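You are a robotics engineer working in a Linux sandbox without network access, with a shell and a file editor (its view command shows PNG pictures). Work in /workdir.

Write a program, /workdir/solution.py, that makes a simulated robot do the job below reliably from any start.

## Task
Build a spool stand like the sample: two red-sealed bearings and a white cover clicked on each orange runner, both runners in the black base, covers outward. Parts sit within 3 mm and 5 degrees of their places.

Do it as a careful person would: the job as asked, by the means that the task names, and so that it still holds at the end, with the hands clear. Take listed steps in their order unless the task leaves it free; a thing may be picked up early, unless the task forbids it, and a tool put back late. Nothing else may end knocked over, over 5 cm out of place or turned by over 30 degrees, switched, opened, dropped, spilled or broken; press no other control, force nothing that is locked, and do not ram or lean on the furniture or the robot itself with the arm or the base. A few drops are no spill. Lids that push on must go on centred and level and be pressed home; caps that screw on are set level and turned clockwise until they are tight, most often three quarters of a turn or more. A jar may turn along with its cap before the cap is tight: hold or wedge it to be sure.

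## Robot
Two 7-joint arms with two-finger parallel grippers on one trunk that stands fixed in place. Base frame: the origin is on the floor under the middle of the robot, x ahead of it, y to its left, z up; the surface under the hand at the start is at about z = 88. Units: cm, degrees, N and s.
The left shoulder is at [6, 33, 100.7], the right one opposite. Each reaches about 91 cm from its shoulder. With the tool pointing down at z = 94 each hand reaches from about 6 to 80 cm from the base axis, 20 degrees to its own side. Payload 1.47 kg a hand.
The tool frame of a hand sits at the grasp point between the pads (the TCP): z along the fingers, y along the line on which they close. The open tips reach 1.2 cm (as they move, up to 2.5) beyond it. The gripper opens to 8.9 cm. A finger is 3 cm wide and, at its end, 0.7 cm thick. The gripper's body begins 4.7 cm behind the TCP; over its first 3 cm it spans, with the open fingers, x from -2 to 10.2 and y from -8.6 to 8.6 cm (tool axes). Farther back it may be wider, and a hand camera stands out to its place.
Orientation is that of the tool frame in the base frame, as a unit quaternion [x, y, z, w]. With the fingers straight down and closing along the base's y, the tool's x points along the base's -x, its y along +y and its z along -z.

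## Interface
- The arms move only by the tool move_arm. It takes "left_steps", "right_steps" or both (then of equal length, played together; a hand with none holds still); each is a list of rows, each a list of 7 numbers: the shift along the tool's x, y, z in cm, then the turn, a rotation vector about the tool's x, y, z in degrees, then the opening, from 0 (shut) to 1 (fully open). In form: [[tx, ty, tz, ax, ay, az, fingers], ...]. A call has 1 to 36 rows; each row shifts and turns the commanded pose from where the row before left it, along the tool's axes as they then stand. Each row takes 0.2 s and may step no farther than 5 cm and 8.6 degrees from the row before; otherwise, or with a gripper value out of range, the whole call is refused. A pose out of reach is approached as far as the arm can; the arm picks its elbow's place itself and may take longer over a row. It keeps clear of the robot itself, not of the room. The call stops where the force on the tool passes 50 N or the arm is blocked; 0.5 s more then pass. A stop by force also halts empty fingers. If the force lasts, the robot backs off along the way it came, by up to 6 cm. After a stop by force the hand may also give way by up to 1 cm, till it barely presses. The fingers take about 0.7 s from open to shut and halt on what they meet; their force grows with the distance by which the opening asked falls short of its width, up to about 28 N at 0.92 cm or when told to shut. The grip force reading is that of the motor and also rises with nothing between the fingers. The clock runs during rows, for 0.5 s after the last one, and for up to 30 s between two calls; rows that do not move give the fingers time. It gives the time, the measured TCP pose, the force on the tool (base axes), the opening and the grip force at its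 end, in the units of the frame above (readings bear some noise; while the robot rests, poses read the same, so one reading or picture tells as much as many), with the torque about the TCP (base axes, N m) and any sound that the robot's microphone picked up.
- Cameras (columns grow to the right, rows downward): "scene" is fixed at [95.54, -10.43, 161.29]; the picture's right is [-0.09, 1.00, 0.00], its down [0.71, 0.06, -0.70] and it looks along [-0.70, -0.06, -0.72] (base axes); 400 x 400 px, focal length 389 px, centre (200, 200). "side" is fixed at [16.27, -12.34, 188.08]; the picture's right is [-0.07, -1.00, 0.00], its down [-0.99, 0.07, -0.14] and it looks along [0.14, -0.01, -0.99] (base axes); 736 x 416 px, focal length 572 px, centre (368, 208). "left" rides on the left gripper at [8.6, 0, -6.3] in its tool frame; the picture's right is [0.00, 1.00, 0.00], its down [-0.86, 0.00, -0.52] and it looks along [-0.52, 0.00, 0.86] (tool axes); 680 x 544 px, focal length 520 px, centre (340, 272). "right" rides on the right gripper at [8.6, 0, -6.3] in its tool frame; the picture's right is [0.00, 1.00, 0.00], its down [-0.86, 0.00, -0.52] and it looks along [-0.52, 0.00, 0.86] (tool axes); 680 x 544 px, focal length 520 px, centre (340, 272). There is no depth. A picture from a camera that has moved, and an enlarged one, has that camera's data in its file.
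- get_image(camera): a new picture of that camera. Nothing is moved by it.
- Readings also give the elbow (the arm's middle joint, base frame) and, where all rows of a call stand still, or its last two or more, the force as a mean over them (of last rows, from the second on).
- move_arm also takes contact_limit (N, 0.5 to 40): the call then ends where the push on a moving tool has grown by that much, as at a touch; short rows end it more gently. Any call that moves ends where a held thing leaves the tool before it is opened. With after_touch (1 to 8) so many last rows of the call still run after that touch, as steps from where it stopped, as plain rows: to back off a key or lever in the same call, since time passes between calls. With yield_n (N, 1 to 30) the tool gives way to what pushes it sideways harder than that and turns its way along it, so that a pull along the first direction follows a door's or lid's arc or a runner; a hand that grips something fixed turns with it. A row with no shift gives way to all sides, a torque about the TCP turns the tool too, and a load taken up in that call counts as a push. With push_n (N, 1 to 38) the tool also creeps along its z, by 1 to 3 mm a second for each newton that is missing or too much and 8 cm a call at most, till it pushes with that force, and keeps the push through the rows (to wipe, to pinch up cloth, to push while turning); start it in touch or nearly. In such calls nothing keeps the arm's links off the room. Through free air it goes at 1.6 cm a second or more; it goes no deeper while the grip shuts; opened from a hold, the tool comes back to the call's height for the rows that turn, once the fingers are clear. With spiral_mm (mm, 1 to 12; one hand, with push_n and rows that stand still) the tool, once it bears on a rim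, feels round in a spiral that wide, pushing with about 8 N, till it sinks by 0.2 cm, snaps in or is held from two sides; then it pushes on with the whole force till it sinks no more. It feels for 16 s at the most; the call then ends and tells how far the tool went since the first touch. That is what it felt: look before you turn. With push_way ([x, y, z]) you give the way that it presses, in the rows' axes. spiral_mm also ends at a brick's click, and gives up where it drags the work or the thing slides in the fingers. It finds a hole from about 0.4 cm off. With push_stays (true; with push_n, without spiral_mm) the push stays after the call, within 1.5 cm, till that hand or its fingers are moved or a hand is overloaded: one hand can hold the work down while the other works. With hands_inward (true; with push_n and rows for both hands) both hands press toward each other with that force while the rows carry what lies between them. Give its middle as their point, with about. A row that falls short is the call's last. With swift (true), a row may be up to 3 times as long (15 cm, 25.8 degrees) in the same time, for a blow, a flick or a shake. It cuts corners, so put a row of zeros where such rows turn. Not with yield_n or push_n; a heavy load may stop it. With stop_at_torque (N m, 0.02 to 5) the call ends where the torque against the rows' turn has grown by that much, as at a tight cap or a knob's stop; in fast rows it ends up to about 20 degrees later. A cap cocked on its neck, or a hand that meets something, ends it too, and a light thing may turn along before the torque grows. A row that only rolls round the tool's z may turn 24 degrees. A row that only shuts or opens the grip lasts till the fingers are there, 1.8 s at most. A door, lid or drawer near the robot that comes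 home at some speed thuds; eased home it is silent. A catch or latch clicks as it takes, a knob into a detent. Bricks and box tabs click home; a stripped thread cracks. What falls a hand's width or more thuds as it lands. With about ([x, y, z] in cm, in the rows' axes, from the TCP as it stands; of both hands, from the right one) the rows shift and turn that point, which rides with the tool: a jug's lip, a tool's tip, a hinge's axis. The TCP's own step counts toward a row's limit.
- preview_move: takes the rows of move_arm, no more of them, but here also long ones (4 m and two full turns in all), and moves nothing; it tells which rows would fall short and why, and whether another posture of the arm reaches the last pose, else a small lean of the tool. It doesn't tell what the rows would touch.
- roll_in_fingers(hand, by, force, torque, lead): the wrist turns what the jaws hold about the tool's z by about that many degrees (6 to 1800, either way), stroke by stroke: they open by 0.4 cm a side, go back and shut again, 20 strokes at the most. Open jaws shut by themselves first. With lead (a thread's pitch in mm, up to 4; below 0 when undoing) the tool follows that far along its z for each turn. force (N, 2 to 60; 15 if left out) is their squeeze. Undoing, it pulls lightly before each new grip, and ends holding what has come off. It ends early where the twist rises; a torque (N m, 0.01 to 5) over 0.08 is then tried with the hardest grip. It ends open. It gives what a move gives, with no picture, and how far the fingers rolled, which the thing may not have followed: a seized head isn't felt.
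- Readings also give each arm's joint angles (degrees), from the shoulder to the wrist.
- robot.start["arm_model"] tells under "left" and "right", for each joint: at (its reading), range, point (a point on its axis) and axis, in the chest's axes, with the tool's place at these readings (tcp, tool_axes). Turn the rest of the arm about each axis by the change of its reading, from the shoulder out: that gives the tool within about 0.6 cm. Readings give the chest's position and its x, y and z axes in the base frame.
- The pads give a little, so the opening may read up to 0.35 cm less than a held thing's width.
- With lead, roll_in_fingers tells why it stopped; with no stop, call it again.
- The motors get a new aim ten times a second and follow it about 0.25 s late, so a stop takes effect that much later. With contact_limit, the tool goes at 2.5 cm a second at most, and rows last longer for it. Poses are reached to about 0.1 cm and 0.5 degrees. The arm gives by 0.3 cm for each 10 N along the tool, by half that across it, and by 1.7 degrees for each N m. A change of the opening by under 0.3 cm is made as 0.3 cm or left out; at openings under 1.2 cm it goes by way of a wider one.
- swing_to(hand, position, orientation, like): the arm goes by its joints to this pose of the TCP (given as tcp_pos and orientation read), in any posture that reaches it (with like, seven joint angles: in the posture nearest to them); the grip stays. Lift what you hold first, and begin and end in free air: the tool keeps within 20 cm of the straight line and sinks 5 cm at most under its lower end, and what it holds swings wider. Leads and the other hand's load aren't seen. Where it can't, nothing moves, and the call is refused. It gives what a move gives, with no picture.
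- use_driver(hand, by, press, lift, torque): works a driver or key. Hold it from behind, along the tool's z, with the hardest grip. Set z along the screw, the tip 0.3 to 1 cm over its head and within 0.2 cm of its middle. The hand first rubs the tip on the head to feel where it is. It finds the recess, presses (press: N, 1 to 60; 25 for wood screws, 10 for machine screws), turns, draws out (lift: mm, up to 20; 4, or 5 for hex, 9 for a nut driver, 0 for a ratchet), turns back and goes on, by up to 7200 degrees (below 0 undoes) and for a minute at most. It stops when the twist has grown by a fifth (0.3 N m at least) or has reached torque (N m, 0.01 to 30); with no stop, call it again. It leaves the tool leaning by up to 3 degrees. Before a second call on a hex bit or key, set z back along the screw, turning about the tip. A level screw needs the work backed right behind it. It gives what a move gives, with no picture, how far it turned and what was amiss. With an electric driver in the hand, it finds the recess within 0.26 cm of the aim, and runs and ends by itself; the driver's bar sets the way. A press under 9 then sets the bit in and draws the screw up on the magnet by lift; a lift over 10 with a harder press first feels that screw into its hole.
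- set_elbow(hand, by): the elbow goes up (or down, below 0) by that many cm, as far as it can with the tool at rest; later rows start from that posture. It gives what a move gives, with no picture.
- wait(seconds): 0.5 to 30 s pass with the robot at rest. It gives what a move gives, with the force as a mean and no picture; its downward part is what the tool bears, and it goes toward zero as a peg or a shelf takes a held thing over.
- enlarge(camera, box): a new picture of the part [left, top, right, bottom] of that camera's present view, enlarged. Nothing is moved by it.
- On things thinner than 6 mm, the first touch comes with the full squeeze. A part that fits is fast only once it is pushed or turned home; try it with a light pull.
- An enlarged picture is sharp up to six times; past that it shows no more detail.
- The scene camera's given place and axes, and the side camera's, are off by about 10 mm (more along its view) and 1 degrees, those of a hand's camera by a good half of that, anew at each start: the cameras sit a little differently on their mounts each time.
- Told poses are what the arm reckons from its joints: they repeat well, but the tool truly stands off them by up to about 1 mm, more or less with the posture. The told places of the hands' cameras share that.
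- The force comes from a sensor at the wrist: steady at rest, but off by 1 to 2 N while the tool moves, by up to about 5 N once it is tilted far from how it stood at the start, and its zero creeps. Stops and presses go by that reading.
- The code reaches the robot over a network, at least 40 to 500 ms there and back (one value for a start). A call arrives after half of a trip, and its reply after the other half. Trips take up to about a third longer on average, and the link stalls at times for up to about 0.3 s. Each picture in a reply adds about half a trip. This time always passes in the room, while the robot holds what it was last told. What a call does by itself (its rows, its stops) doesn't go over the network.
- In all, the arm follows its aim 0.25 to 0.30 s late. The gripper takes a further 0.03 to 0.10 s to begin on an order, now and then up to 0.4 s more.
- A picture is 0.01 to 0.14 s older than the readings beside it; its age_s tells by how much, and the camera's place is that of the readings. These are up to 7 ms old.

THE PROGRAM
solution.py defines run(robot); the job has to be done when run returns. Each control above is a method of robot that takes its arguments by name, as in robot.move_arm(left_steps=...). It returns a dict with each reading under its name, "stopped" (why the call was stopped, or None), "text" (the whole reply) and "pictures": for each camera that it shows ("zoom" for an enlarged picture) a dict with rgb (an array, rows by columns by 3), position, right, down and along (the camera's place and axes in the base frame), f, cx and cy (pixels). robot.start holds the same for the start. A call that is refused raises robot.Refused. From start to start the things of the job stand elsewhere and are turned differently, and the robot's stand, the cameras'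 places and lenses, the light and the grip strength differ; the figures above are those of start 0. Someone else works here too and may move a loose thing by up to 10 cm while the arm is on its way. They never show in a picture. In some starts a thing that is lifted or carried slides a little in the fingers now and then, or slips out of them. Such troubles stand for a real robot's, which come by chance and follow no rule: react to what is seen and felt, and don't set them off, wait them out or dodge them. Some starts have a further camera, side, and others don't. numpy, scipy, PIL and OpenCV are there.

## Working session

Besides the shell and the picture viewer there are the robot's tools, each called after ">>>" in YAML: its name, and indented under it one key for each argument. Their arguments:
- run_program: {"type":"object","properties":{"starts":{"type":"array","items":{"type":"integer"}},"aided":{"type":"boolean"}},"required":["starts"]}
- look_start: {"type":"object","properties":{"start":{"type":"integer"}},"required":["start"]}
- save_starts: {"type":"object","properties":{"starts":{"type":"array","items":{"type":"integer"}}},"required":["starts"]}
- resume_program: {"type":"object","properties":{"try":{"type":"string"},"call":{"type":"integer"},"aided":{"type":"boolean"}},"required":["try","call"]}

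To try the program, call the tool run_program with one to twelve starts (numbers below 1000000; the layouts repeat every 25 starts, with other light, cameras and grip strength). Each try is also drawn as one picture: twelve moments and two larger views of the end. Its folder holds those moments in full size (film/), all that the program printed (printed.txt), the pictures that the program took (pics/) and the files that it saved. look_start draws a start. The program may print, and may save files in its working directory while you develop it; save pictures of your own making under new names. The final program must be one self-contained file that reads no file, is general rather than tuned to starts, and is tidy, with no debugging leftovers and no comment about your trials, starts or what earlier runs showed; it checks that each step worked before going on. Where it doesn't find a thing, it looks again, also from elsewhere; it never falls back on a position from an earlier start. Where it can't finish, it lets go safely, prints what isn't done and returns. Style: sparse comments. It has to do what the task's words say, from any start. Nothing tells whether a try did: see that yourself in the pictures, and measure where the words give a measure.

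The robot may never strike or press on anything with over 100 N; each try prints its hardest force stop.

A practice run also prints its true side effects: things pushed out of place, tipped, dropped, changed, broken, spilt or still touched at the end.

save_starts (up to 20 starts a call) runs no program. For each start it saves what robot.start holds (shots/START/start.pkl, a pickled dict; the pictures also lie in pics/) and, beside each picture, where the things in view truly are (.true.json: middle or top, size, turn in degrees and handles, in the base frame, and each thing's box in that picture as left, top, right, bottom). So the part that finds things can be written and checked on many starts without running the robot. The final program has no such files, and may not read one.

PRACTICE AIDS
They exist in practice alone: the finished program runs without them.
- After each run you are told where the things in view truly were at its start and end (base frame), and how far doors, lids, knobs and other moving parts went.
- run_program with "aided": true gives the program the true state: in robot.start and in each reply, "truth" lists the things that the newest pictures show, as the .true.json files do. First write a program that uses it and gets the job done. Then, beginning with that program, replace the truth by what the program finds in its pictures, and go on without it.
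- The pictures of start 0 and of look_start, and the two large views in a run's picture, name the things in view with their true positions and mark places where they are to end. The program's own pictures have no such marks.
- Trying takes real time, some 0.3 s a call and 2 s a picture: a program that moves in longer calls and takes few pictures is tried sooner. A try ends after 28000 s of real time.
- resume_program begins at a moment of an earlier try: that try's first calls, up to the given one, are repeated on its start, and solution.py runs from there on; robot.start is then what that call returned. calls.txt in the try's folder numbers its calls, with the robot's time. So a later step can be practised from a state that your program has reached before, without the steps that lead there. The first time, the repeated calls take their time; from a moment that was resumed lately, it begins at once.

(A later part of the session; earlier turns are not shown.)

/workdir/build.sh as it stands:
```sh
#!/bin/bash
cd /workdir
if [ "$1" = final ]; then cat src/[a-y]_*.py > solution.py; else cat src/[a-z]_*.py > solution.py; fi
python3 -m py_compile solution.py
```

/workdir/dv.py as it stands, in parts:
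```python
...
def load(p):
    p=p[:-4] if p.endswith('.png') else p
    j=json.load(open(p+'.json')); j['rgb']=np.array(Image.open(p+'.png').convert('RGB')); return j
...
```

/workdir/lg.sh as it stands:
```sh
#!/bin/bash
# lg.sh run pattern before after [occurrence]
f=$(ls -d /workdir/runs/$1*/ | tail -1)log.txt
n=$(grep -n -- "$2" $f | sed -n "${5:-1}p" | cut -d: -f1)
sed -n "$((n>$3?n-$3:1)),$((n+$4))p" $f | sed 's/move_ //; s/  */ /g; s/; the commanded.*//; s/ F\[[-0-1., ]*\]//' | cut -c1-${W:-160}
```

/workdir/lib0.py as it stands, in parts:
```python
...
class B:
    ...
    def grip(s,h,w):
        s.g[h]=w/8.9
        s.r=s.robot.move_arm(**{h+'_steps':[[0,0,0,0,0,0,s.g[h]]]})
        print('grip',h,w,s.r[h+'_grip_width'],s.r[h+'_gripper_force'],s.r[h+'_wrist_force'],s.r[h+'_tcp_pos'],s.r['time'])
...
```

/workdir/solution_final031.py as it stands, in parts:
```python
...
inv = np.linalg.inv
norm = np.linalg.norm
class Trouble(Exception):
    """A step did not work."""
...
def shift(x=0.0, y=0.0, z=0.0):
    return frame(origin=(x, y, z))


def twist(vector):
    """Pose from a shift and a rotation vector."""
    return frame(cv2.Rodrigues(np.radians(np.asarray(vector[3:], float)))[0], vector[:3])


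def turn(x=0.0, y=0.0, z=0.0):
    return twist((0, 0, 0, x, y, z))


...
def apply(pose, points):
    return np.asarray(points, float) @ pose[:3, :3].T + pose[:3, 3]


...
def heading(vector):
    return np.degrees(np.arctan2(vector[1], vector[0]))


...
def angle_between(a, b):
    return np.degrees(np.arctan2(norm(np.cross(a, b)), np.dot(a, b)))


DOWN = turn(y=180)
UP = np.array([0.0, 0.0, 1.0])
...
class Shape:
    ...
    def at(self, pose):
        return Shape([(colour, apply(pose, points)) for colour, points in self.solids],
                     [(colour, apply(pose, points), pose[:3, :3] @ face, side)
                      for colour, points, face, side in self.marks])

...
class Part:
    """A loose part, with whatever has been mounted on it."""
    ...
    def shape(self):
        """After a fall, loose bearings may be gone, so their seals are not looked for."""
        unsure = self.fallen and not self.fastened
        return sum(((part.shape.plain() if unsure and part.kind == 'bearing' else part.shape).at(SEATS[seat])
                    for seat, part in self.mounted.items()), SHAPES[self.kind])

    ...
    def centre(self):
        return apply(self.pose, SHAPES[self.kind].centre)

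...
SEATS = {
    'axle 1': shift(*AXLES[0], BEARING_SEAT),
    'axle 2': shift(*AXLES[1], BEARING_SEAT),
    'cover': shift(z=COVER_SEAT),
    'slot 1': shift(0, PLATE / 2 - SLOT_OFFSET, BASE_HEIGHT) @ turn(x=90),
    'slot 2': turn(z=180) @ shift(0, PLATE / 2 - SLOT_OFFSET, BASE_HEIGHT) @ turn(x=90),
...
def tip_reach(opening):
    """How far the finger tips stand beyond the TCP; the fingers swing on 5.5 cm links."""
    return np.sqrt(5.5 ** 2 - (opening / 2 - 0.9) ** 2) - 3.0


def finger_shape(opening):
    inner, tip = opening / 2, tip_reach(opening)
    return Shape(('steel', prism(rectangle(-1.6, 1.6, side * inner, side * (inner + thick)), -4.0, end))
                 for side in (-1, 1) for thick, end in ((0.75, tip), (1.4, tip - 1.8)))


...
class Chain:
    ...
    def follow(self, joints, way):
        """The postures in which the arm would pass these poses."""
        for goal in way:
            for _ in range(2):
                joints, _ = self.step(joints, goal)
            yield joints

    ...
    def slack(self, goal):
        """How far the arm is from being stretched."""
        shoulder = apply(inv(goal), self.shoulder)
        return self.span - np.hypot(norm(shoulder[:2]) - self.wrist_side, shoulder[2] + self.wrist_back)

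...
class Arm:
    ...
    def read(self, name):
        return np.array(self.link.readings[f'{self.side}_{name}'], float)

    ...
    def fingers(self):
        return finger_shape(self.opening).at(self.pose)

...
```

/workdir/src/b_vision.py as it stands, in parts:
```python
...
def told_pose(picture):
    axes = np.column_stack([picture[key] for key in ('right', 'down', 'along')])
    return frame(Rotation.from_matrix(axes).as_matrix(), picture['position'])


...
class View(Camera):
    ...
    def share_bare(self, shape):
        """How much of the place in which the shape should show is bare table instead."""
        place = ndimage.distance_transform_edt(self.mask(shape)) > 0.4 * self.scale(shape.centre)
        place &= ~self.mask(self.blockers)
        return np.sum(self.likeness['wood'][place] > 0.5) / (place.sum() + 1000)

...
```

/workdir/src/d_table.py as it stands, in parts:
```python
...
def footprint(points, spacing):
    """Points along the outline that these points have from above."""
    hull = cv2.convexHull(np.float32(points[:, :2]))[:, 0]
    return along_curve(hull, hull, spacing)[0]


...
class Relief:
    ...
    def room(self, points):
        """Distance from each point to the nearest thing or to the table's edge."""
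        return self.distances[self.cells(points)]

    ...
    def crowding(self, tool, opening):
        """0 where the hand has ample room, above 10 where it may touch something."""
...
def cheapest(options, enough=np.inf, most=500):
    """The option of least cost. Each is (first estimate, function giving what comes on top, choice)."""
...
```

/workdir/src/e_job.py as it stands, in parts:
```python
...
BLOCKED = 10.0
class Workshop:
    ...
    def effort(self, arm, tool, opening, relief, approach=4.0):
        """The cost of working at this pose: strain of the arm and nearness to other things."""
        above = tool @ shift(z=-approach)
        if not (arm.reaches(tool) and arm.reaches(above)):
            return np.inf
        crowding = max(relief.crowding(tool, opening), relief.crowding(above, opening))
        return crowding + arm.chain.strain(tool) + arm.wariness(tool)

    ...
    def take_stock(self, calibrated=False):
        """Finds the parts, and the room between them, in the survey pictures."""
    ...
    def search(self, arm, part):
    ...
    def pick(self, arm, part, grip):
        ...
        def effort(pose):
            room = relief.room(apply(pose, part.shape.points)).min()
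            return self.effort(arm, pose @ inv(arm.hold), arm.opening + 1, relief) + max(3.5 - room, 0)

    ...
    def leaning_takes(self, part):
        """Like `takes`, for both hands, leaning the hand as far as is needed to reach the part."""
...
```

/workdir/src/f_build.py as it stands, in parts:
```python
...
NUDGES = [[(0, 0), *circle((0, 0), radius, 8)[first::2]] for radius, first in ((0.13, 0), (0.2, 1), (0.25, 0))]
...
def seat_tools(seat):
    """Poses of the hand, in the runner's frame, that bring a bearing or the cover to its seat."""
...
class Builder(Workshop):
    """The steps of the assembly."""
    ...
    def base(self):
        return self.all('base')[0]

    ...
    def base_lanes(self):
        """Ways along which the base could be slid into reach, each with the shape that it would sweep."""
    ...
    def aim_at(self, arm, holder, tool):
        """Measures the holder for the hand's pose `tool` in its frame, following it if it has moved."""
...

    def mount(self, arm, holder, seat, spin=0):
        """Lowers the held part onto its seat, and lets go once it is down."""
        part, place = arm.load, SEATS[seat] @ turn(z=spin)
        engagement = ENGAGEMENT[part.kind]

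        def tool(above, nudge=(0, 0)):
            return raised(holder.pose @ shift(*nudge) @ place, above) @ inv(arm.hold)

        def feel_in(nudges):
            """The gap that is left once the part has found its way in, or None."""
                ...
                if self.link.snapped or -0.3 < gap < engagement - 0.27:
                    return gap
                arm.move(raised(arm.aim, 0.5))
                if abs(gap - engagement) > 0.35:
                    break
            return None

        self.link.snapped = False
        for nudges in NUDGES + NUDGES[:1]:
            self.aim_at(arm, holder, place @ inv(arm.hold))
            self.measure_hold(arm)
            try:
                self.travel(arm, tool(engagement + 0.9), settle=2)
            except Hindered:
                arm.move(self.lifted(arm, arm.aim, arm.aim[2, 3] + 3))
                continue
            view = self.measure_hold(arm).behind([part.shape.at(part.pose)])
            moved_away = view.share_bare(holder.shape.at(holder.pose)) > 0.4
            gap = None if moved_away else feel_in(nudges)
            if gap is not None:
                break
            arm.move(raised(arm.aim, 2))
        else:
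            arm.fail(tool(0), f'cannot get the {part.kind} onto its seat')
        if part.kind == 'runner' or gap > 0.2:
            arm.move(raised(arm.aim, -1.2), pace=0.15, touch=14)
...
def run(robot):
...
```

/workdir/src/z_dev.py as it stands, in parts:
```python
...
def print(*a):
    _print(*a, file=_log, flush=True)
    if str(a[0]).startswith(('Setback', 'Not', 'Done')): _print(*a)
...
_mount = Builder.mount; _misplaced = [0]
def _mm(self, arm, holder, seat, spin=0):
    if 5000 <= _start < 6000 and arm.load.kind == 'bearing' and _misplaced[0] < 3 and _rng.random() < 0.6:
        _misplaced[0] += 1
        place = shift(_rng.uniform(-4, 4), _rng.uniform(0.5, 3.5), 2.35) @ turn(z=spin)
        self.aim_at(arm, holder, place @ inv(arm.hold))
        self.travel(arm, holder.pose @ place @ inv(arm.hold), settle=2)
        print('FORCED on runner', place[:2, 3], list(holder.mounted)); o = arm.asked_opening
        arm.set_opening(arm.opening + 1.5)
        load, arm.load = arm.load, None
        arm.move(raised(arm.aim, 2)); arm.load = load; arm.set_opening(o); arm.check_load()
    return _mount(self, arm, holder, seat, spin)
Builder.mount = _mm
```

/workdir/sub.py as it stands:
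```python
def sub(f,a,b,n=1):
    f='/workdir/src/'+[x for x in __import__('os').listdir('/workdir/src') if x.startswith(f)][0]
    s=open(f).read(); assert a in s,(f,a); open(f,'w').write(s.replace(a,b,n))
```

```bash
cd /workdir; for k in bearing cover runner; do echo $k: $(cat runs/035_*/log.txt | grep "BARE $k" | awk '{print $3}' | sort -n | tail -5 | tr '\n' ' '); done; W=150 ./lg.sh 035_start2015 "a bearing slipped" 12 3; grep "  edge" runs/035_start2015/log.txt | tail -1 | cut -c1-20; echo; grep -E "^>|Setback|  edge" runs/035_start2021/log.txt | tail -48 | head -18 | cut -c1-130;  grep "  edge" runs/035_start2021/log.txt | tail -1 | cut -c1-120
```

```text
bearing: 0.017 0.018 0.019 0.027 0.029
cover: 0.018 0.021 0.024 0.025 0.037
runner: 0.039 0.046 0.048 0.058 0.059
 #68 191.1 r (48.90,-3.20,100.02 y76.0 t179.5) F[0.1, 0.3, 0.1] w3.28 j7=-38 e-29,129 
 #69 195.2 r (64.19,-6.41,95.73 y-30.3 t179.8) F[0.3, 0.5, 0.0] w3.28 j7=56 e-25,121 
 fit#70 refit (65.30,-6.90,88.03 y0.0 t0.0) d[0.12 0.01 0.03][0. 0. 0.] s1.00 n106
 #71 196.5 r (65.26,-6.87,95.61 y-30.1 t179.8) F[0.1, 0.4, 0.1] w3.28 j7=56 e-25,121 
 #72 199.6 r (65.28,-6.91,90.53 y-30.1 t179.8) F[0.5, 0.0, 0.0] w3.28 j7=56 e-25,120 7 
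 #73 200.7 r (65.28,-6.90,90.56 y-30.1 t179.8) F[0.5, -0.2, 0.1] w2.15 j7=56 e-25,120 
 #74 202.0 r (65.28,-6.89,93.05 y-30.1 t179.8) F[0.5, 0.0, -0.4] w2.15 j7=56 e-25,120 
 LOAD bearing 65.3 2.9 w fit_out
> mount R runner(50.31,-1.54,88.03 y115.9 t0.0) axle 2 
 #75 203.1 r (65.28,-6.93,93.95 y-30.1 t179.8) F[0.4, 0.2, -0.6] w2.15 j7=56 e-25,120 
 LOAD bearing 65.3 3.8 inspect aim_at
 #76 205.3 r (48.00,-1.69,100.03 y-23.8 t179.4) F[0.2, -0.1, 0.1] w0.99 j7=62 e-28,129 stopped in row 8 (right hand): the held thing left the tool
Setback: a bearing slipped out of the right hand.
> find bearing(48.02,-1.69,88.00 y6.2 t0.0)
 #77 206.7 r (48.02,-1.69,100.02 y-23.8 t179.4) F[0.4, -0.1, 0.1] w8.87 j7=62 e-28,129 {'heard': 'thud, thud, thud'}
> search R bearing(48.02,-1.69,88.00 y6.2 t0.0)
  edge 42.0 base(70.

> stand_up runner(56.43,14.28,88.07 y99.6 t0.0)
> place_base
> drag R base(81.29,-5.87,88.00 y103.6 t0.0) 
Setback: the base is out of reach.
> stand_up runner(56.43,14.28,88.07 y99.6 t0.0)
> place_base
> drag R base(81.29,-5.87,88.00 y103.6 t0.0) 
Setback: the base is out of reach.
> stand_up runner(56.43,14.28,88.07 y99.6 t0.0)
> place_base
> drag R base(81.29,-5.87,88.00 y103.6 t0.0) 
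Setback: the base is out of reach.
> stand_up runner(56.43,14.28,88.07 y99.6 t0.0)
> place_base
> drag R base(81.29,-5.87,88.00 y103.6 t0.0) 
Setback: the base is out of reach.
> stand_up runner(56.43,14.28,88.07 y99.6 t0.0)
> place_base
  edge 48.0 base(81.29,-5.87,88.00 y103.6 t0.0) cover(65.69,-22.29,88.00 y169.7 t0.0) runner(63.39,8.06,88.00 y-79.7 t0.
```

```bash
cd /workdir && sed -n '/def base_effort/,/def bring_near/p' src/f_build.py; sed -n '/def takes/,/def best_move/p; /def drag/,$p' src/e_job.py
```

```text
    def base_effort(self, pose, relief):
        edges = [edge_grip(0, flip) for flip in (0, 180)]
        return max(min(self.effort(self.taker, pose @ SEATS[slot] @ edge, 3.4, relief) for edge in edges)
                   for slot in empty_seats(self.base))

    def base_lanes(self):
        """Ways along which the base could be slid into reach, each with the shape that it would sweep."""
        base, shoulder = self.base, self.taker.chain.shoulder
        for swerve in (0, -20, 20, -40, 40):
            step = apply(turn(z=heading(shoulder - base.centre) + swerve), (1, 0, 0))
            for distance in range(2, 32):
                if norm((base.centre + distance * step - shoulder)[:2]) < 64:
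                    points = apply(base.pose, SHAPES['base'].points)
                    yield distance * step, Shape([('black', np.vstack([points, points + distance * step]))])
                    break

    def place_base(self):
        base = self.base
        if self.relocate(base, [self.taker], self.base_effort, BLOCKED):
            return
        if self.base_effort(base.pose, Relief(self.floor, [])) < np.inf:
            return self.slide_free(base)
        relief = self.relief(base)
        way, _ = max(self.base_lanes(), key=lambda lane: min(relief.room(footprint(lane[1].points, 0.5)).min(), 1.5))
        self.drag(self.taker, base, way)

    def bring_near(self, arm, items, runner):
    def takes(self, arm, part, leans=(0,)):
        """The grips with which this hand can take the part, each with its cost, best first."""
        def cost(grip):
            tool = part.pose @ grip.tool
            closing = relief.crowding(tool, grip.width) if part.askew and part.kind == 'bearing' else 0
            return grip.cost + self.effort(arm, tool, grip.opening, relief) + closing

        relief = self.relief(part)
        costed = [(cost(grip), grip) for grip in grips_for(part, leans)]
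        return sorted((take for take in costed if take[0] < BLOCKED), key=lambda take: take[0])

    def any_takes(self, part):
        """Where there seems to be no grip, looks again: the room beside the part may not have been seen yet."""
        arm = self.nearest_arm(part)
        takes = self.leaning_takes(part)
        if not takes and arm.chain.slack(frame(DOWN[:3, :3], part.centre)) > -5:
            for view in itertools.islice(self.views_around(arm, part), 3):
                from_close_by = copy.copy(part)
                if self.sight(arm, view, part):
                    if norm((part.centre - from_close_by.centre)[:2]) < 0.8:
                        part.pose = from_close_by.pose
                    self.floor.carve(view, [p.shape.at(p.pose) for p in self.parts if not p.lost], arm.table)
            takes = self.leaning_takes(part)
        return takes

    def leaning_takes(self, part):
        """Like `takes`, for both hands, leaning the hand as far as is needed to reach the part."""
        found = []
        for arm in self.arms:
            for lean in (0, 12, 22, 32, 42):
                takes = self.takes(arm, part, {lean, -lean})
                found += [(cost, arm, grip) for cost, grip in takes[:4]]
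                if takes:
                    break
        return found

    def best_move(self, part, takes, near, suits, enough=np.inf):
    def drag(self, arm, part, way):
        """Slides a part along the table by pressing on it with the shut fingers."""
        relief = self.relief(part)
        top = np.r_[part.centre[:2], apply(part.pose, part.shape.points)[:, 2].max()]
        outward = heading(top - arm.chain.shoulder)
        tips = [shift(*(top + 0.4 * way / norm(way))) @ turn(z=yaw) @ DOWN for yaw in range(0, 360, 15)]
        tips += [shift(*top) @ turn(z=outward + 180) @ DOWN @ turn(y=lean) @ shift(x=1.5) for lean in range(15, 56, 5)]

        def effort(tool):
            return sum(self.effort(arm, pose, 0.0, relief) for pose in (tool, shift(*way) @ tool))

        tools = [tip @ shift(z=-tip_reach(0)) for tip in tips]
        tool, _ = cheapest(((angle_between(tool[:3, 2], -UP) / 4, functools.partial(effort, tool), tool)
                            for tool in tools), 2 * BLOCKED)
        if tool is None or relief.crowding(tool, 0.0) > BLOCKED:
            raise Trouble(f'the {part.kind} is out of reach')
        arm.set_opening(0)
        local = inv(part.pose) @ tool
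        if not self.inspect(arm, tool, part):
            raise Trouble(f'the {part.kind} has moved')
        tool = part.pose @ local
        self.travel(arm, raised(tool, 1.5))
        arm.move(raised(tool, -1.2), pace=0.15, touch=3)
        arm.move(raised(shift(*way), -0.25) @ arm.aim, pace=0.6)
        arm.move(raised(arm.aim, 4))
        part.pose, part.lost = shift(*way) @ part.pose, True

    def slide_free(self, part):
        """Slides a part that is hemmed in to where it has more room; where that did not help, its neighbour."""
        near = self.neighbours(part, None)
        gaps = [cdist(part.outline, other.outline).min() for other in near]
        part.dragged = not part.dragged
        if not part.dragged and min(gaps, default=np.inf) < 2.5:
            part.lost, part = True, near[np.argmin(gaps)]
        arm, relief, outline = self.nearest_arm(part), self.relief(part), part.outline

        def cost(way):
            swept = outline + np.linspace((0, 0), way[:2], 12)[:, None]
            rooms = relief.room(swept)
            blocked = relief.buried(level(np.vstack(swept), part.shape.lowest(part.pose) + 0.4), 0).mean()
            stretch = max(norm((part.centre + way - arm.chain.shoulder)[:2]) - 61, 0)
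            rubbing = 6 * norm(way) * (np.mean(rooms < 0.2) + 2 * blocked)
            return norm(way) / 10 + rubbing + max(3 - rooms[-1].min(), 0) + stretch / 4

        ways = level(np.vstack([circle((0, 0), distance, 12) for distance in (3, 6, 10)]), 0)
        self.drag(arm, part, min(ways, key=cost))
```

View /workdir/runs/035_start2021/floor.png

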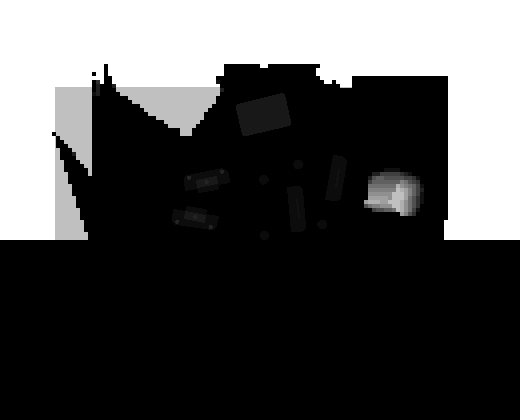

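```bash
cd /workdir && for d in runs/*_start{21,1021,1046,5021}; do [ -f $d/log.txt ] && { echo $d $(grep "  edge" $d/log.txt | tail -1 | cut -c1-12) $(grep -c "out of reach" $d/log.txt); grep -A7 "> place_base" $d/log.txt | grep -E "^> (pick|drag|put)" | head -3 | cut -c1-110; }; done; grep -A12 -m1 "> place_base" runs/035_start2021/log.txt | cut -c1-130; grep "cam \[" runs/035_start2021/log.txt; cat t28.py | head -40; ls shots | head -30 | tr '\n' ' '
```

```text
runs/018_start1021 edge 23.0 0
runs/019_start1021 edge 44.0 0
> drag R base(81.27,-5.92,88.00 y103.6 t0.0) (65.28,-11.67,88.00 y103.6 t0.0)
> pick R base(68.27,-5.52,87.98 y105.6 t0.0) grip(w8.00 lean0 x0.0)
> pick R base(68.28,-5.39,87.95 y104.9 t0.0) grip(w8.00 lean0 x-0.0)
runs/020_start1021 edge 44.0 0
> drag R base(81.22,-5.92,88.00 y103.7 t0.0) 
runs/024_start1046 edge 45.0 0
runs/025_start1046 edge 45.0 0
> drag R base(81.18,-6.04,88.00 y104.0 t0.0) 
runs/027_start5021 edge 44.0 0
runs/028_start5021 edge 44.0 0
> place_base
> drag R base(81.29,-5.87,88.00 y103.6 t0.0) 
Setback: the base is out of reach.
> stand_up runner(56.43,14.28,88.07 y99.6 t0.0)
> place_base
> drag R base(81.29,-5.87,88.00 y103.6 t0.0) 
Setback: the base is out of reach.
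> stand_up runner(56.43,14.28,88.07 y99.6 t0.0)
> place_base
> drag R base(81.29,-5.87,88.00 y103.6 t0.0) 
Setback: the base is out of reach.
> stand_up runner(56.43,14.28,88.07 y99.6 t0.0)
> place_base
  cam [-0.04  0.46 -0.16] [ 0.16 -0.12  0.  ] table 88.014
  cam [-0.05  0.19  0.12] [-0.22 -0.08  0.24] table 88.054
from dv import *
import re
def cams(run):
    out={}
    for l,side in zip([l for l in open(f'runs/{run}/log.txt') if l.startswith('  cam')],('left','right')):
        a=[float(x) for x in re.findall(r'-?\d+\.\d*',l)]; out[side]=(twist(a[:6]),a[6])
    return out
d=pickle.load(open('shots/13/start.pkl','rb'))
class R:
    start=d
    class Refused(Exception): pass
CASES=[('028_start5014',(46.74,0.58,-81.5),['axle 1'],(49.5,3.4,89.5),274,285),
       ('028_start5013',(54.48,-1.40,-16.7),['axle 1'],(52.6,2.4,89.6),300,313)]
for run,rp_,seats,truth,lo,hi in CASES:
    C=cams(run); print(run,truth)
    w=Builder(R()); w.floor.coarse[:]=0; w.floor.edge=20.
    r=Part('runner',shift(*rp_[:2],88.02)@turn(z=rp_[2])); r.mounted={s:Part('bearing') for s in seats}
    files=sorted(glob.glob(f'runs/{run}/pics/*_left.png')+glob.glob(f'runs/{run}/pics/*_right.png'))
    p=Part('bearing',shift(*truth[:2],88)); p.fallen=p.lost=True; w.parts=[r,p]
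    for f in files:
        n=int(f.split('/')[-1][:3]); side=f.split('_')[-1][:-4]
        if not lo<=n<=hi: continue
        arm=w.arms[side=='right']; arm.table=C[side][1]
        v=mkview(f,C[side][0],wood=wood_tone([load(g) for g in files if side in g][:3]))
        w.may_be=lambda part,pose,others: norm(pose[:2,3]-truth[:2])<3 and Builder.may_be(w,part,pose,others)
        dd=np.array(truth)-v.pose[:3,3]
        if not v.inside(v.project(np.array(truth))): continue
        p.lost=norm(dd)>30
        ok=w.sight(arm,v,p)
        print('  ',n,side[0],'dist',round(norm(dd)),'slant',round(angle_between(dd,-UP)),'az',round(heading(dd)),(p.centre.round(1).tolist(),round(angle_between(p.pose[:3,2],UP)),round(heading(p.pose[:3,2]))) if ok else None)
        if norm(dd)<20 and ok:
            p.align(np.cross(UP,p.pose[:3,2])); print('      ',p.pose[:3,0].round(2),[(round(float(c),1),a.side,(inv(r.pose)@p.pose@g.tool)[:3,3].round(1),round(heading((p.pose@g.tool)[:3,0]))) for c,a,g in sorted(w.leaning_takes(p),key=lambda x:x[0])[:2]])
w=Builder(R()); w.floor.coarse[:]=0; w.floor.edge=20.
r=Part('runner',shift(45,5,88)@turn(z=-90))
b=Part('bearing',r.pose@shift(3.8,-0.45,1.1)@turn(x=55)@shift(z=-.35)@turn(z=33)); b.fallen=True; w.parts=[r,b]
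b.align(np.cross(UP,b.pose[:3,2])); t=sorted(w.leaning_takes(b),key=lambda x:x[0]); print([(round(float(c),1),a.side,(inv(r.pose)@b.pose@g.tool)[:3,3].round(1)) for c,a,g in t[:3]])
c,a,g=t[0]; a.load=b; a.hold=inv(g.tool)
w.put_down=lambda arm,pose,measured: print('put',pose[:3,3],angle_between(pose[:3,2],UP),angle_between((pose@inv(arm.hold))[:3,2],-UP))
w.put_aside(a)
0 1 10 11 12 13 14 15 16 17 18 19 2 20 21 22 23 24 3 4 5 6 7 8 9 
```

```bash
cd /workdir && cat dv.py | head -20; cat > t33.py <<'E'
from dv import *
import re, sys
def rebuild(run):
    """The builder as it stood after exploring, from the run's first six pictures."""
    n = int(run.split('start')[1]) % 25
    class R:
        start = pickle.load(open(f'shots/{n}/start.pkl', 'rb'))
        class Refused(Exception): pass
    w = Builder(R())
    for l, arm in zip([l for l in open(f'runs/{run}/log.txt') if l.startswith('  cam')], w.arms):
        a = [float(x) for x in re.findall(r'-?\d+\.\d*', l)]; arm.correction, arm.table = twist(a[:6]), a[6]
    files = sorted(glob.glob(f'runs/{run}/pics/*_left.png') + glob.glob(f'runs/{run}/pics/*_right.png'))[:6]
    w.surveys = []
    for f in files:
        arm, p = w.arms['right' in f], load(f)
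        w.surveys.append((arm, p, finger_shape(8.87).at(told_pose(p) @ inv(arm.mount))))
    w.take_stock(True)
    return w
if __name__ == '__main__':
    w = rebuild('035_start2021'); base, arm = w.base, w.taker
    w.parts = [base] + [Part('runner', shift(58.5, 0.4, 88) @ turn(z=81)), Part('runner', shift(56.43, 14.28, 88) @ turn(z=99.6))]
    relief = w.relief(base); print(w.floor.edge, base.centre, w.leaning_takes(base))
    for way, s in w.base_lanes(): print('lane', way.round(1), relief.room(footprint(s.points, 0.5)).min())
    way, _ = max(w.base_lanes(), key=lambda lane: min(relief.room(footprint(lane[1].points, 0.5)).min(), 1.5))
    top = np.r_[base.centre[:2], apply(base.pose, base.shape.points)[:, 2].max()]; outward = heading(top - arm.chain.shoulder)
    for lean in range(15, 66, 5):
        tool = shift(*top) @ turn(z=outward + 180) @ DOWN @ turn(y=lean) @ shift(x=1.5) @ shift(z=-tip_reach(0))
        print(lean, round(arm.chain.slack(tool), 1), round(arm.chain.slack(tool @ shift(z=-4)), 1), [round(float(w.effort(arm, p, 0.0, relief)), 1) for p in (tool, shift(*way) @ tool)], relief.crowding(tool, 0.0), relief.crowding(tool @ shift(z=-4), 0.0))
E
python3 t33.py
```

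```text
import pickle,glob,time,sys
exec(''.join(open(f).read() for f in sorted(glob.glob('src/[a-y]_*.py'))))
np.set_printoptions(suppress=True,precision=3,linewidth=200)
KIND={'runner':'runner','runner cover':'cover','stand base':'base','red-sealed bearing':'bearing'}
def tpose(t):
    k=KIND[t['name']];c=SHAPES[k].centre
    return k,shift(*t['centre'][:2],88)@turn(z=t['yaw'])@shift(-c[0],-c[1])
def draw(rgb,view,items):
    im=cv2.cvtColor(np.asarray(rgb,np.uint8),cv2.COLOR_RGB2BGR)
    for shape,pose in items:
        p,n,c=visible_edges(view,shape,pose)
        for u in view.project(apply(pose,p)): cv2.circle(im,tuple(np.rint(u).astype(int)),1,(0,255,0),-1)
    return im
import json
from PIL import Image
def load(p):
    p=p[:-4] if p.endswith('.png') else p
    j=json.load(open(p+'.json')); j['rgb']=np.array(Image.open(p+'.png').convert('RGB')); return j
CAMT=frame(Rotation.from_matrix(np.column_stack([[0,1,0],[-.856,0,-.517],[-.517,0,.856]])).as_matrix(),(8.6,0,-6.3))
def mkview(p,corr=np.eye(4),opening=8.88,wood=None):
48.0 [81.288 -5.875 88.75 ] []
lane [-16.   -5.8   0. ] 3.020761493398643
lane [-18.    0.1   0. ] 0.0
lane [-13.8 -11.5   0. ] 4.7762432936357
lane [-22.5   8.3   0. ] 0.0
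lane [-12.1 -20.7   0. ] 0.0
15 -3.6 -3.4 [inf, 0.0] 2.7 0.7
20 -1.3 -0.8 [inf, 0.0] 0.7 0.0
25 0.9 1.8 [inf, 0.0] 0.7 0.0
30 3.0 4.3 [0.0, inf] 0.0 0.0
35 4.9 6.7 [0.0, inf] 0.0 0.0
40 6.7 8.8 [0.0, inf] 0.0 0.0
45 8.2 10.8 [inf, inf] 0.0 0.0
50 9.5 12.4 [inf, inf] 0.0 0.0
55 10.5 13.8 [inf, inf] 0.0 0.0
60 11.3 14.8 [inf, inf] 0.0 0.0
65 11.7 15.5 [inf, inf] 0.0 0.0
```

```bash
cd /workdir && sed -n '/    def slack/,/^    def [a-z_]*(.*/p' src/c_arm.py | head -24; cat >> t33.py <<'E'
    for lean in (25, 30, 35, 40):
        tool = shift(*top) @ turn(z=outward + 180) @ DOWN @ turn(y=lean) @ shift(x=1.5) @ shift(z=-tip_reach(0))
        print(lean, [(round(float(arm.chain.slack(shift(*(way * t)) @ tool)), 1), round(float(w.effort(arm, shift(*(way * t)) @ tool, 0.0, relief)), 1)) for t in (0, .25, .5, .75, 1)])
    for d in (4, 6, 8, 10, 12):
        base.pose = shift(*(way / norm(way) * d)) @ shift(81.29, -5.87, 88) @ turn(z=103.6)
        print(d, [(round(float(c), 1), a.side, g.lean) for c, a, g in w.leaning_takes(base)][:3])
E
python3 t33.py | tail -9; grep -n "\.drag(" src/*.py
```

```text
    def slack(self, goal):
        """How far the arm is from being stretched."""
        shoulder = apply(inv(goal), self.shoulder)
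        return self.span - np.hypot(norm(shoulder[:2]) - self.wrist_side, shoulder[2] + self.wrist_back)

    def strain(self, goal):
25 [(0.9, inf), (5.1, 0.0), (9.3, 0.0), (13.4, 0.0), (17.6, 0.0)]
30 [(3.0, 0.0), (7.2, 0.0), (11.4, 0.0), (15.6, 0.0), (19.7, inf)]
35 [(4.9, 0.0), (9.1, 0.0), (13.3, inf), (17.5, inf), (21.7, inf)]
40 [(6.7, 0.0), (10.9, inf), (15.1, inf), (19.3, inf), (23.5, inf)]
4 []
6 [(5.0, 'left', 42), (5.0, 'left', 42), (5.1, 'left', 42)]
8 [(3.8, 'left', 32), (3.9, 'left', 32)]
10 [(3.2, 'left', 32), (3.3, 'left', 32), (3.4, 'left', 32)]
12 [(3.0, 'left', 22), (3.1, 'left', 22), (3.4, 'left', -22)]
src/e_job.py:571:        self.drag(arm, part, min(ways, key=cost))
src/f_build.py:96:        self.drag(self.taker, base, way)
```

```bash
cd /workdir && python3 - <<'E'
from sub import sub
sub('e', '''        """Slides a part along the table by pressing on it with the shut fingers."""
''', '''        """Slides a part along the table by pressing on it with the shut fingers, as far as the arm can follow."""
''')
sub('e', '''        def effort(tool):
            return sum(self.effort(arm, pose, 0.0, relief) for pose in (tool, shift(*way) @ tool))

        tools = [tip @ shift(z=-tip_reach(0)) for tip in tips]
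        tool, _ = cheapest(((angle_between(tool[:3, 2], -UP) / 4, functools.partial(effort, tool), tool)
                            for tool in tools), 2 * BLOCKED)
        if tool is None or relief.crowding(tool, 0.0) > BLOCKED:
            raise Trouble(f'the {part.kind} is out of reach')
''', '''        def effort(tool, way):
            return sum(self.effort(arm, pose, 0.0, relief) for pose in (tool, shift(*way) @ tool))

        tools = [tip @ shift(z=-tip_reach(0)) for tip in tips]
        for way in np.outer((1, 0.7, 0.45, 0.25), way):
            tool, _ = cheapest(((angle_between(tool[:3, 2], -UP) / 4, functools.partial(effort, tool, way), tool)
                                for tool in tools), 2 * BLOCKED)
            if tool is not None and relief.crowding(tool, 0.0) < BLOCKED:
                break
        else:
            raise Trouble(f'the {part.kind} is out of reach')
''')
E
cat > t34.py <<'E'
import glob, re, numpy as np
P = re.compile(r'#\d+ ([\d.]+) \w+ ([lr]) \(([-\d.]+),([-\d.]+),([-\d.]+)')
for f in sorted(glob.glob('runs/0[23]*/log.txt')):
    L = open(f).read().split('\n')
    for i, l in enumerate(L):
        if l.startswith('Setback: a bearing slipped') and not any('FORCED' in x for x in L[max(i - 6, 0):i]):
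            moves = [(P.search(x), x) for x in L[max(i - 12, 0):i] if P.search(x)]
            a, b = ([float(v) for v in m[0].groups()[2:]] for m in moves[-2:])
            nxt = [x for x in L[i:i + 400] if re.match(r'> (pick . bearing|topple|straighten)|Not', x)]
            m = re.search(r'bearing\(([-\d.]+),([-\d.]+)', nxt[0]) if nxt else None
            away = np.hypot(float(m[1]) - b[0], float(m[2]) - b[1]) if m else -1
            row = re.search(r'row (\d+)', moves[-1][1])
            print(f.split('/')[1][:13], f'z {a[2]-90.5:.0f}>{b[2]-90.5:.0f} len {np.hypot(a[0]-b[0], a[1]-b[1]):.0f} row {row[1] if row else "-"} lands {away:.0f} away', nxt[0][2:9] if nxt else '')
E
python3 t34.py; cat runs/035_*/log.txt | grep "LOAD" | awk '{k=$2" "$6; n[k]++; s[k]+=$4} END{for(k in n) print k, n[k], s[k]/n[k]}' | sort | head -30; sed -n '/def fit_out/,/def click_cover/p' src/f_build.py
```

```text
020_start1017 z 10>11 len 21 row 7 lands 6 away pick L 
021_start1028 z 3>8 len 26 row 9 lands 6 away pick R 
021_start1029 z 4>8 len 21 row 7 lands 6 away pick R 
021_start1029 z 4>6 len 14 row 5 lands 7 away pick R 
021_start1033 z 3>3 len 0 row 1 lands 0 away pick L 
026_start2008 z 3>6 len 15 row 5 lands 7 away pick R 
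026_start2008 z 4>9 len 29 row 9 lands 6 away pick R 
029_start5014 z 4>6 len 7 row 5 lands 3 away pick L 
029_start5023 z 4>9 len 9 row 4 lands 9 away pick R 
029_start5024 z 4>4 len 5 row 3 lands 2 away pick L 
029_start5025 z 14>14 len 2 row 7 lands 1 away pick R 
029_start5029 z 10>17 len 2 row 5 lands 1 away pick L 
030_start1057 z 3>9 len 14 row 5 lands 6 away pick L 
030_start5026 z 3>3 len 7 row 7 lands 13 away pick L 
032_start6011 z 3>7 len 17 row 8 lands 5 away straigh
034_start7007 z 5>4 len 7 row 6 lands 1 away pick L 
034_start7010 z 10>3 len 5 row 5 lands 2 away straigh
034_start7010 z 3>7 len 12 row 4 lands 6 away straigh
034_start7011 z 3>7 len 9 row 12 lands 2 away pick L 
034_start7011 z 10>4 len 6 row 5 lands 3 away pick L 
035_start2015 z 3>10 len 18 row 8 lands -1 away t finis
035_start2021 z 3>5 len 3 row 4 lands 2 away pick R 
035_start2021 z 3>9 len 7 row 10 lands 4 away pick R 
base put_down 3 3.23333
base relocate 9 2
base w 6 5.01667
bearing aim_at 94 6.89043
bearing fit_out 48 2.88333
bearing inspect 2 10.4
bearing mount 59 2.82712
bearing relocate 3 1.73333
bearing search 1 24.3
bearing w 93 2.67204
cover _mm 1 2.4
cover aim_at 45 7.09778
cover fit_out 23 3.0913
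cover mount 31 3.03871
cover put_aside 1 0.6
cover put_down 1 3.1
cover straighten 1 3.9
cover w 46 3.13261
fastened _mm 20 2.875
fastened aim_at 23 11.9348
fastened hand_over 3 9.2
fastened mount 30 4.17667
fastened put_aside 1 1.1
fastened put_down 1 3.6
fastened run 1 5.6
fastened stand_up 20 3.625
fastened w 83 5.86024
runner put_down 9 3.64444
runner relocate 38 2.45789
runner w 26 4.60385
    def fit_out(self, runner, seat):
        """Puts a bearing or a cover on the runner, or brings one a step nearer to that."""
        relief = self.relief(runner)
        efforts = {arm: self.seat_effort(arm, runner.pose, seat, relief) for arm in self.arms}
        able = [arm for arm in self.arms if efforts[arm] < BLOCKED]
        if not able:
            return self.slide_free(runner)
        items = self.all('cover' if seat == 'cover' else 'bearing')
        options = []
        for arm, item in itertools.product(able, items):
            way = 0.5 * self.parked(arm) + norm(item.centre - runner.centre) / 30
            for cost, grip in self.takes(arm, item):
                seating = self.cover_effort(arm, runner, grip) if seat == 'cover' else efforts[arm]
                if seating < BLOCKED:
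                    options.append((cost + way + seating, arm, item, grip))
        if not options:
            return self.bring_near(min(able, key=efforts.get), items, runner)
        _, arm, item, grip = min(options, key=lambda option: option[0])
        self.pick(arm, item, grip)
        spin, relief = 0, self.relief(runner, item)
        if item.kind == 'bearing':
            tool = min(seat_tools(seat), key=lambda tool: self.effort(arm, runner.pose @ tool, 3.2, relief))
            spin = heading(tool[:3, 0]) - heading(inv(arm.hold)[:3, 0])
        self.mount(arm, runner, seat, spin)

    def click_cover(self, runner):
```

```bash
cd /workdir && rm -rf src_bak035 && cp -r src src_bak035 && python3 - <<'E'
from sub import sub
sub('f', '''        self.pick(arm, item, grip)
        spin, relief = 0, self.relief(runner, item)
        if item.kind == 'bearing':
            tool = min(seat_tools(seat), key=lambda tool: self.effort(arm, runner.pose @ tool, 3.2, relief))
            spin = heading(tool[:3, 0]) - heading(inv(arm.hold)[:3, 0])
        self.mount(arm, runner, seat, spin)
''', '''        tool, relief = SEATS[seat] @ grip.tool, self.relief(runner, item)
        if item.kind == 'bearing':
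            tool = min(seat_tools(seat), key=lambda tool: self.effort(arm, runner.pose @ tool, 3.2, relief))
        # With the runner measured beforehand, the part can be carried low.
        self.aim_at(arm, runner, tool)
        self.pick(arm, item, grip)
        spin = heading(tool[:3, 0]) - heading(inv(arm.hold)[:3, 0]) if item.kind == 'bearing' else 0
        self.mount(arm, runner, seat, spin, aimed=True)
''')
sub('f', '''    def mount(self, arm, holder, seat, spin=0):
''', '''    def mount(self, arm, holder, seat, spin=0, aimed=False):
''')
sub('f', '''        for nudges in NUDGES + NUDGES[:1]:
            self.aim_at(arm, holder, place @ inv(arm.hold))
''', '''        for attempt, nudges in enumerate(NUDGES + NUDGES[:1]):
            if attempt or not aimed:
                self.aim_at(arm, holder, place @ inv(arm.hold))
''')
sub('f', "share_bare(holder.shape.at(holder.pose)) > 0.4", "share_bare(holder.shape.at(holder.pose)) > 0.2")
s = open('src/z_dev.py').read()
s = s.replace("def _mm(self, arm, holder, seat, spin=0):", "def _mm(self, arm, holder, seat, spin=0, **k):").replace("return _mount(self, arm, holder, seat, spin)", "return _mount(self, arm, holder, seat, spin, **k)")
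open('src/z_dev.py', 'w').write(s)
E
./build.sh; cat > st.sh <<'E'
#!/bin/bash
# mounts, feel-in tries and hovers per kind; top bare shares
cat runs/$1_*/log.txt | awk '/^> mount/{k=($5=="axle"||$5=="slot"||$5=="cover")?$5:$(NF-1); if($0~/axle/)k="axle"; else if($0~/slot/)k="slot"; else k="cover"; m[k]++} /BARE/{h[k]++} / 8 (TOUCH)? *(\{.*)?$/{t[k]++} END{for(k in m) print k, "mounts", m[k], "hovers", h[k], "feels", t[k]}'
for k in bearing cover runner; do echo $k: $(cat runs/$1_*/log.txt | grep "BARE $k" | awk '{print $3}' | sort -n | tail -4 | tr '\n' ' '); done
E
chmod +x st.sh; ./st.sh 035; sed -n '/def click_cover/,/def best_meeting/p' src/f_build.py
```

```text
slot mounts 20 hovers 20 feels 21
axle mounts 48 hovers 45 feels 45
cover mounts 23 hovers 22 feels 22
bearing: 0.018 0.019 0.027 0.029
cover: 0.021 0.024 0.025 0.037
runner: 0.046 0.048 0.058 0.059
    def click_cover(self, runner):
        """Presses on the cover's rib with the shut fingers until it snaps."""
        relief = self.relief(runner)
        tools = [shift(0, 2.15, THICKNESS + tip_reach(0)) @ turn(z=yaw) @ DOWN for yaw in (0, 180, 90, -90)]
        arm, tool = min(itertools.product(self.arms, tools), key=lambda way: (
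            self.effort(way[0], runner.pose @ way[1], 0.0, relief) + norm(runner.pose @ way[1] - way[0].aim) / 20))
        for pace in (0.15, 0.15, 0.3):
            if self.link.snapped:
                break
            self.aim_at(arm, runner, tool)
            arm.set_opening(0)
            self.travel(arm, raised(runner.pose @ tool, 1.0))
            if arm.move(raised(arm.aim, -1.6), pace=0.15, touch=4)['stopped']:
                arm.press(pace)
            arm.move(raised(runner.pose @ tool, 3))
        if not self.link.snapped:
            self.detach(runner, 'cover')
            self.parts[-1].lost = False
            raise Trouble('a cover does not snap on')
        runner.fastened = True
        self.inspect(arm, arm.aim, runner)

    # -- from hand to hand

    def best_meeting(self, part, arm, grip, edge):
```

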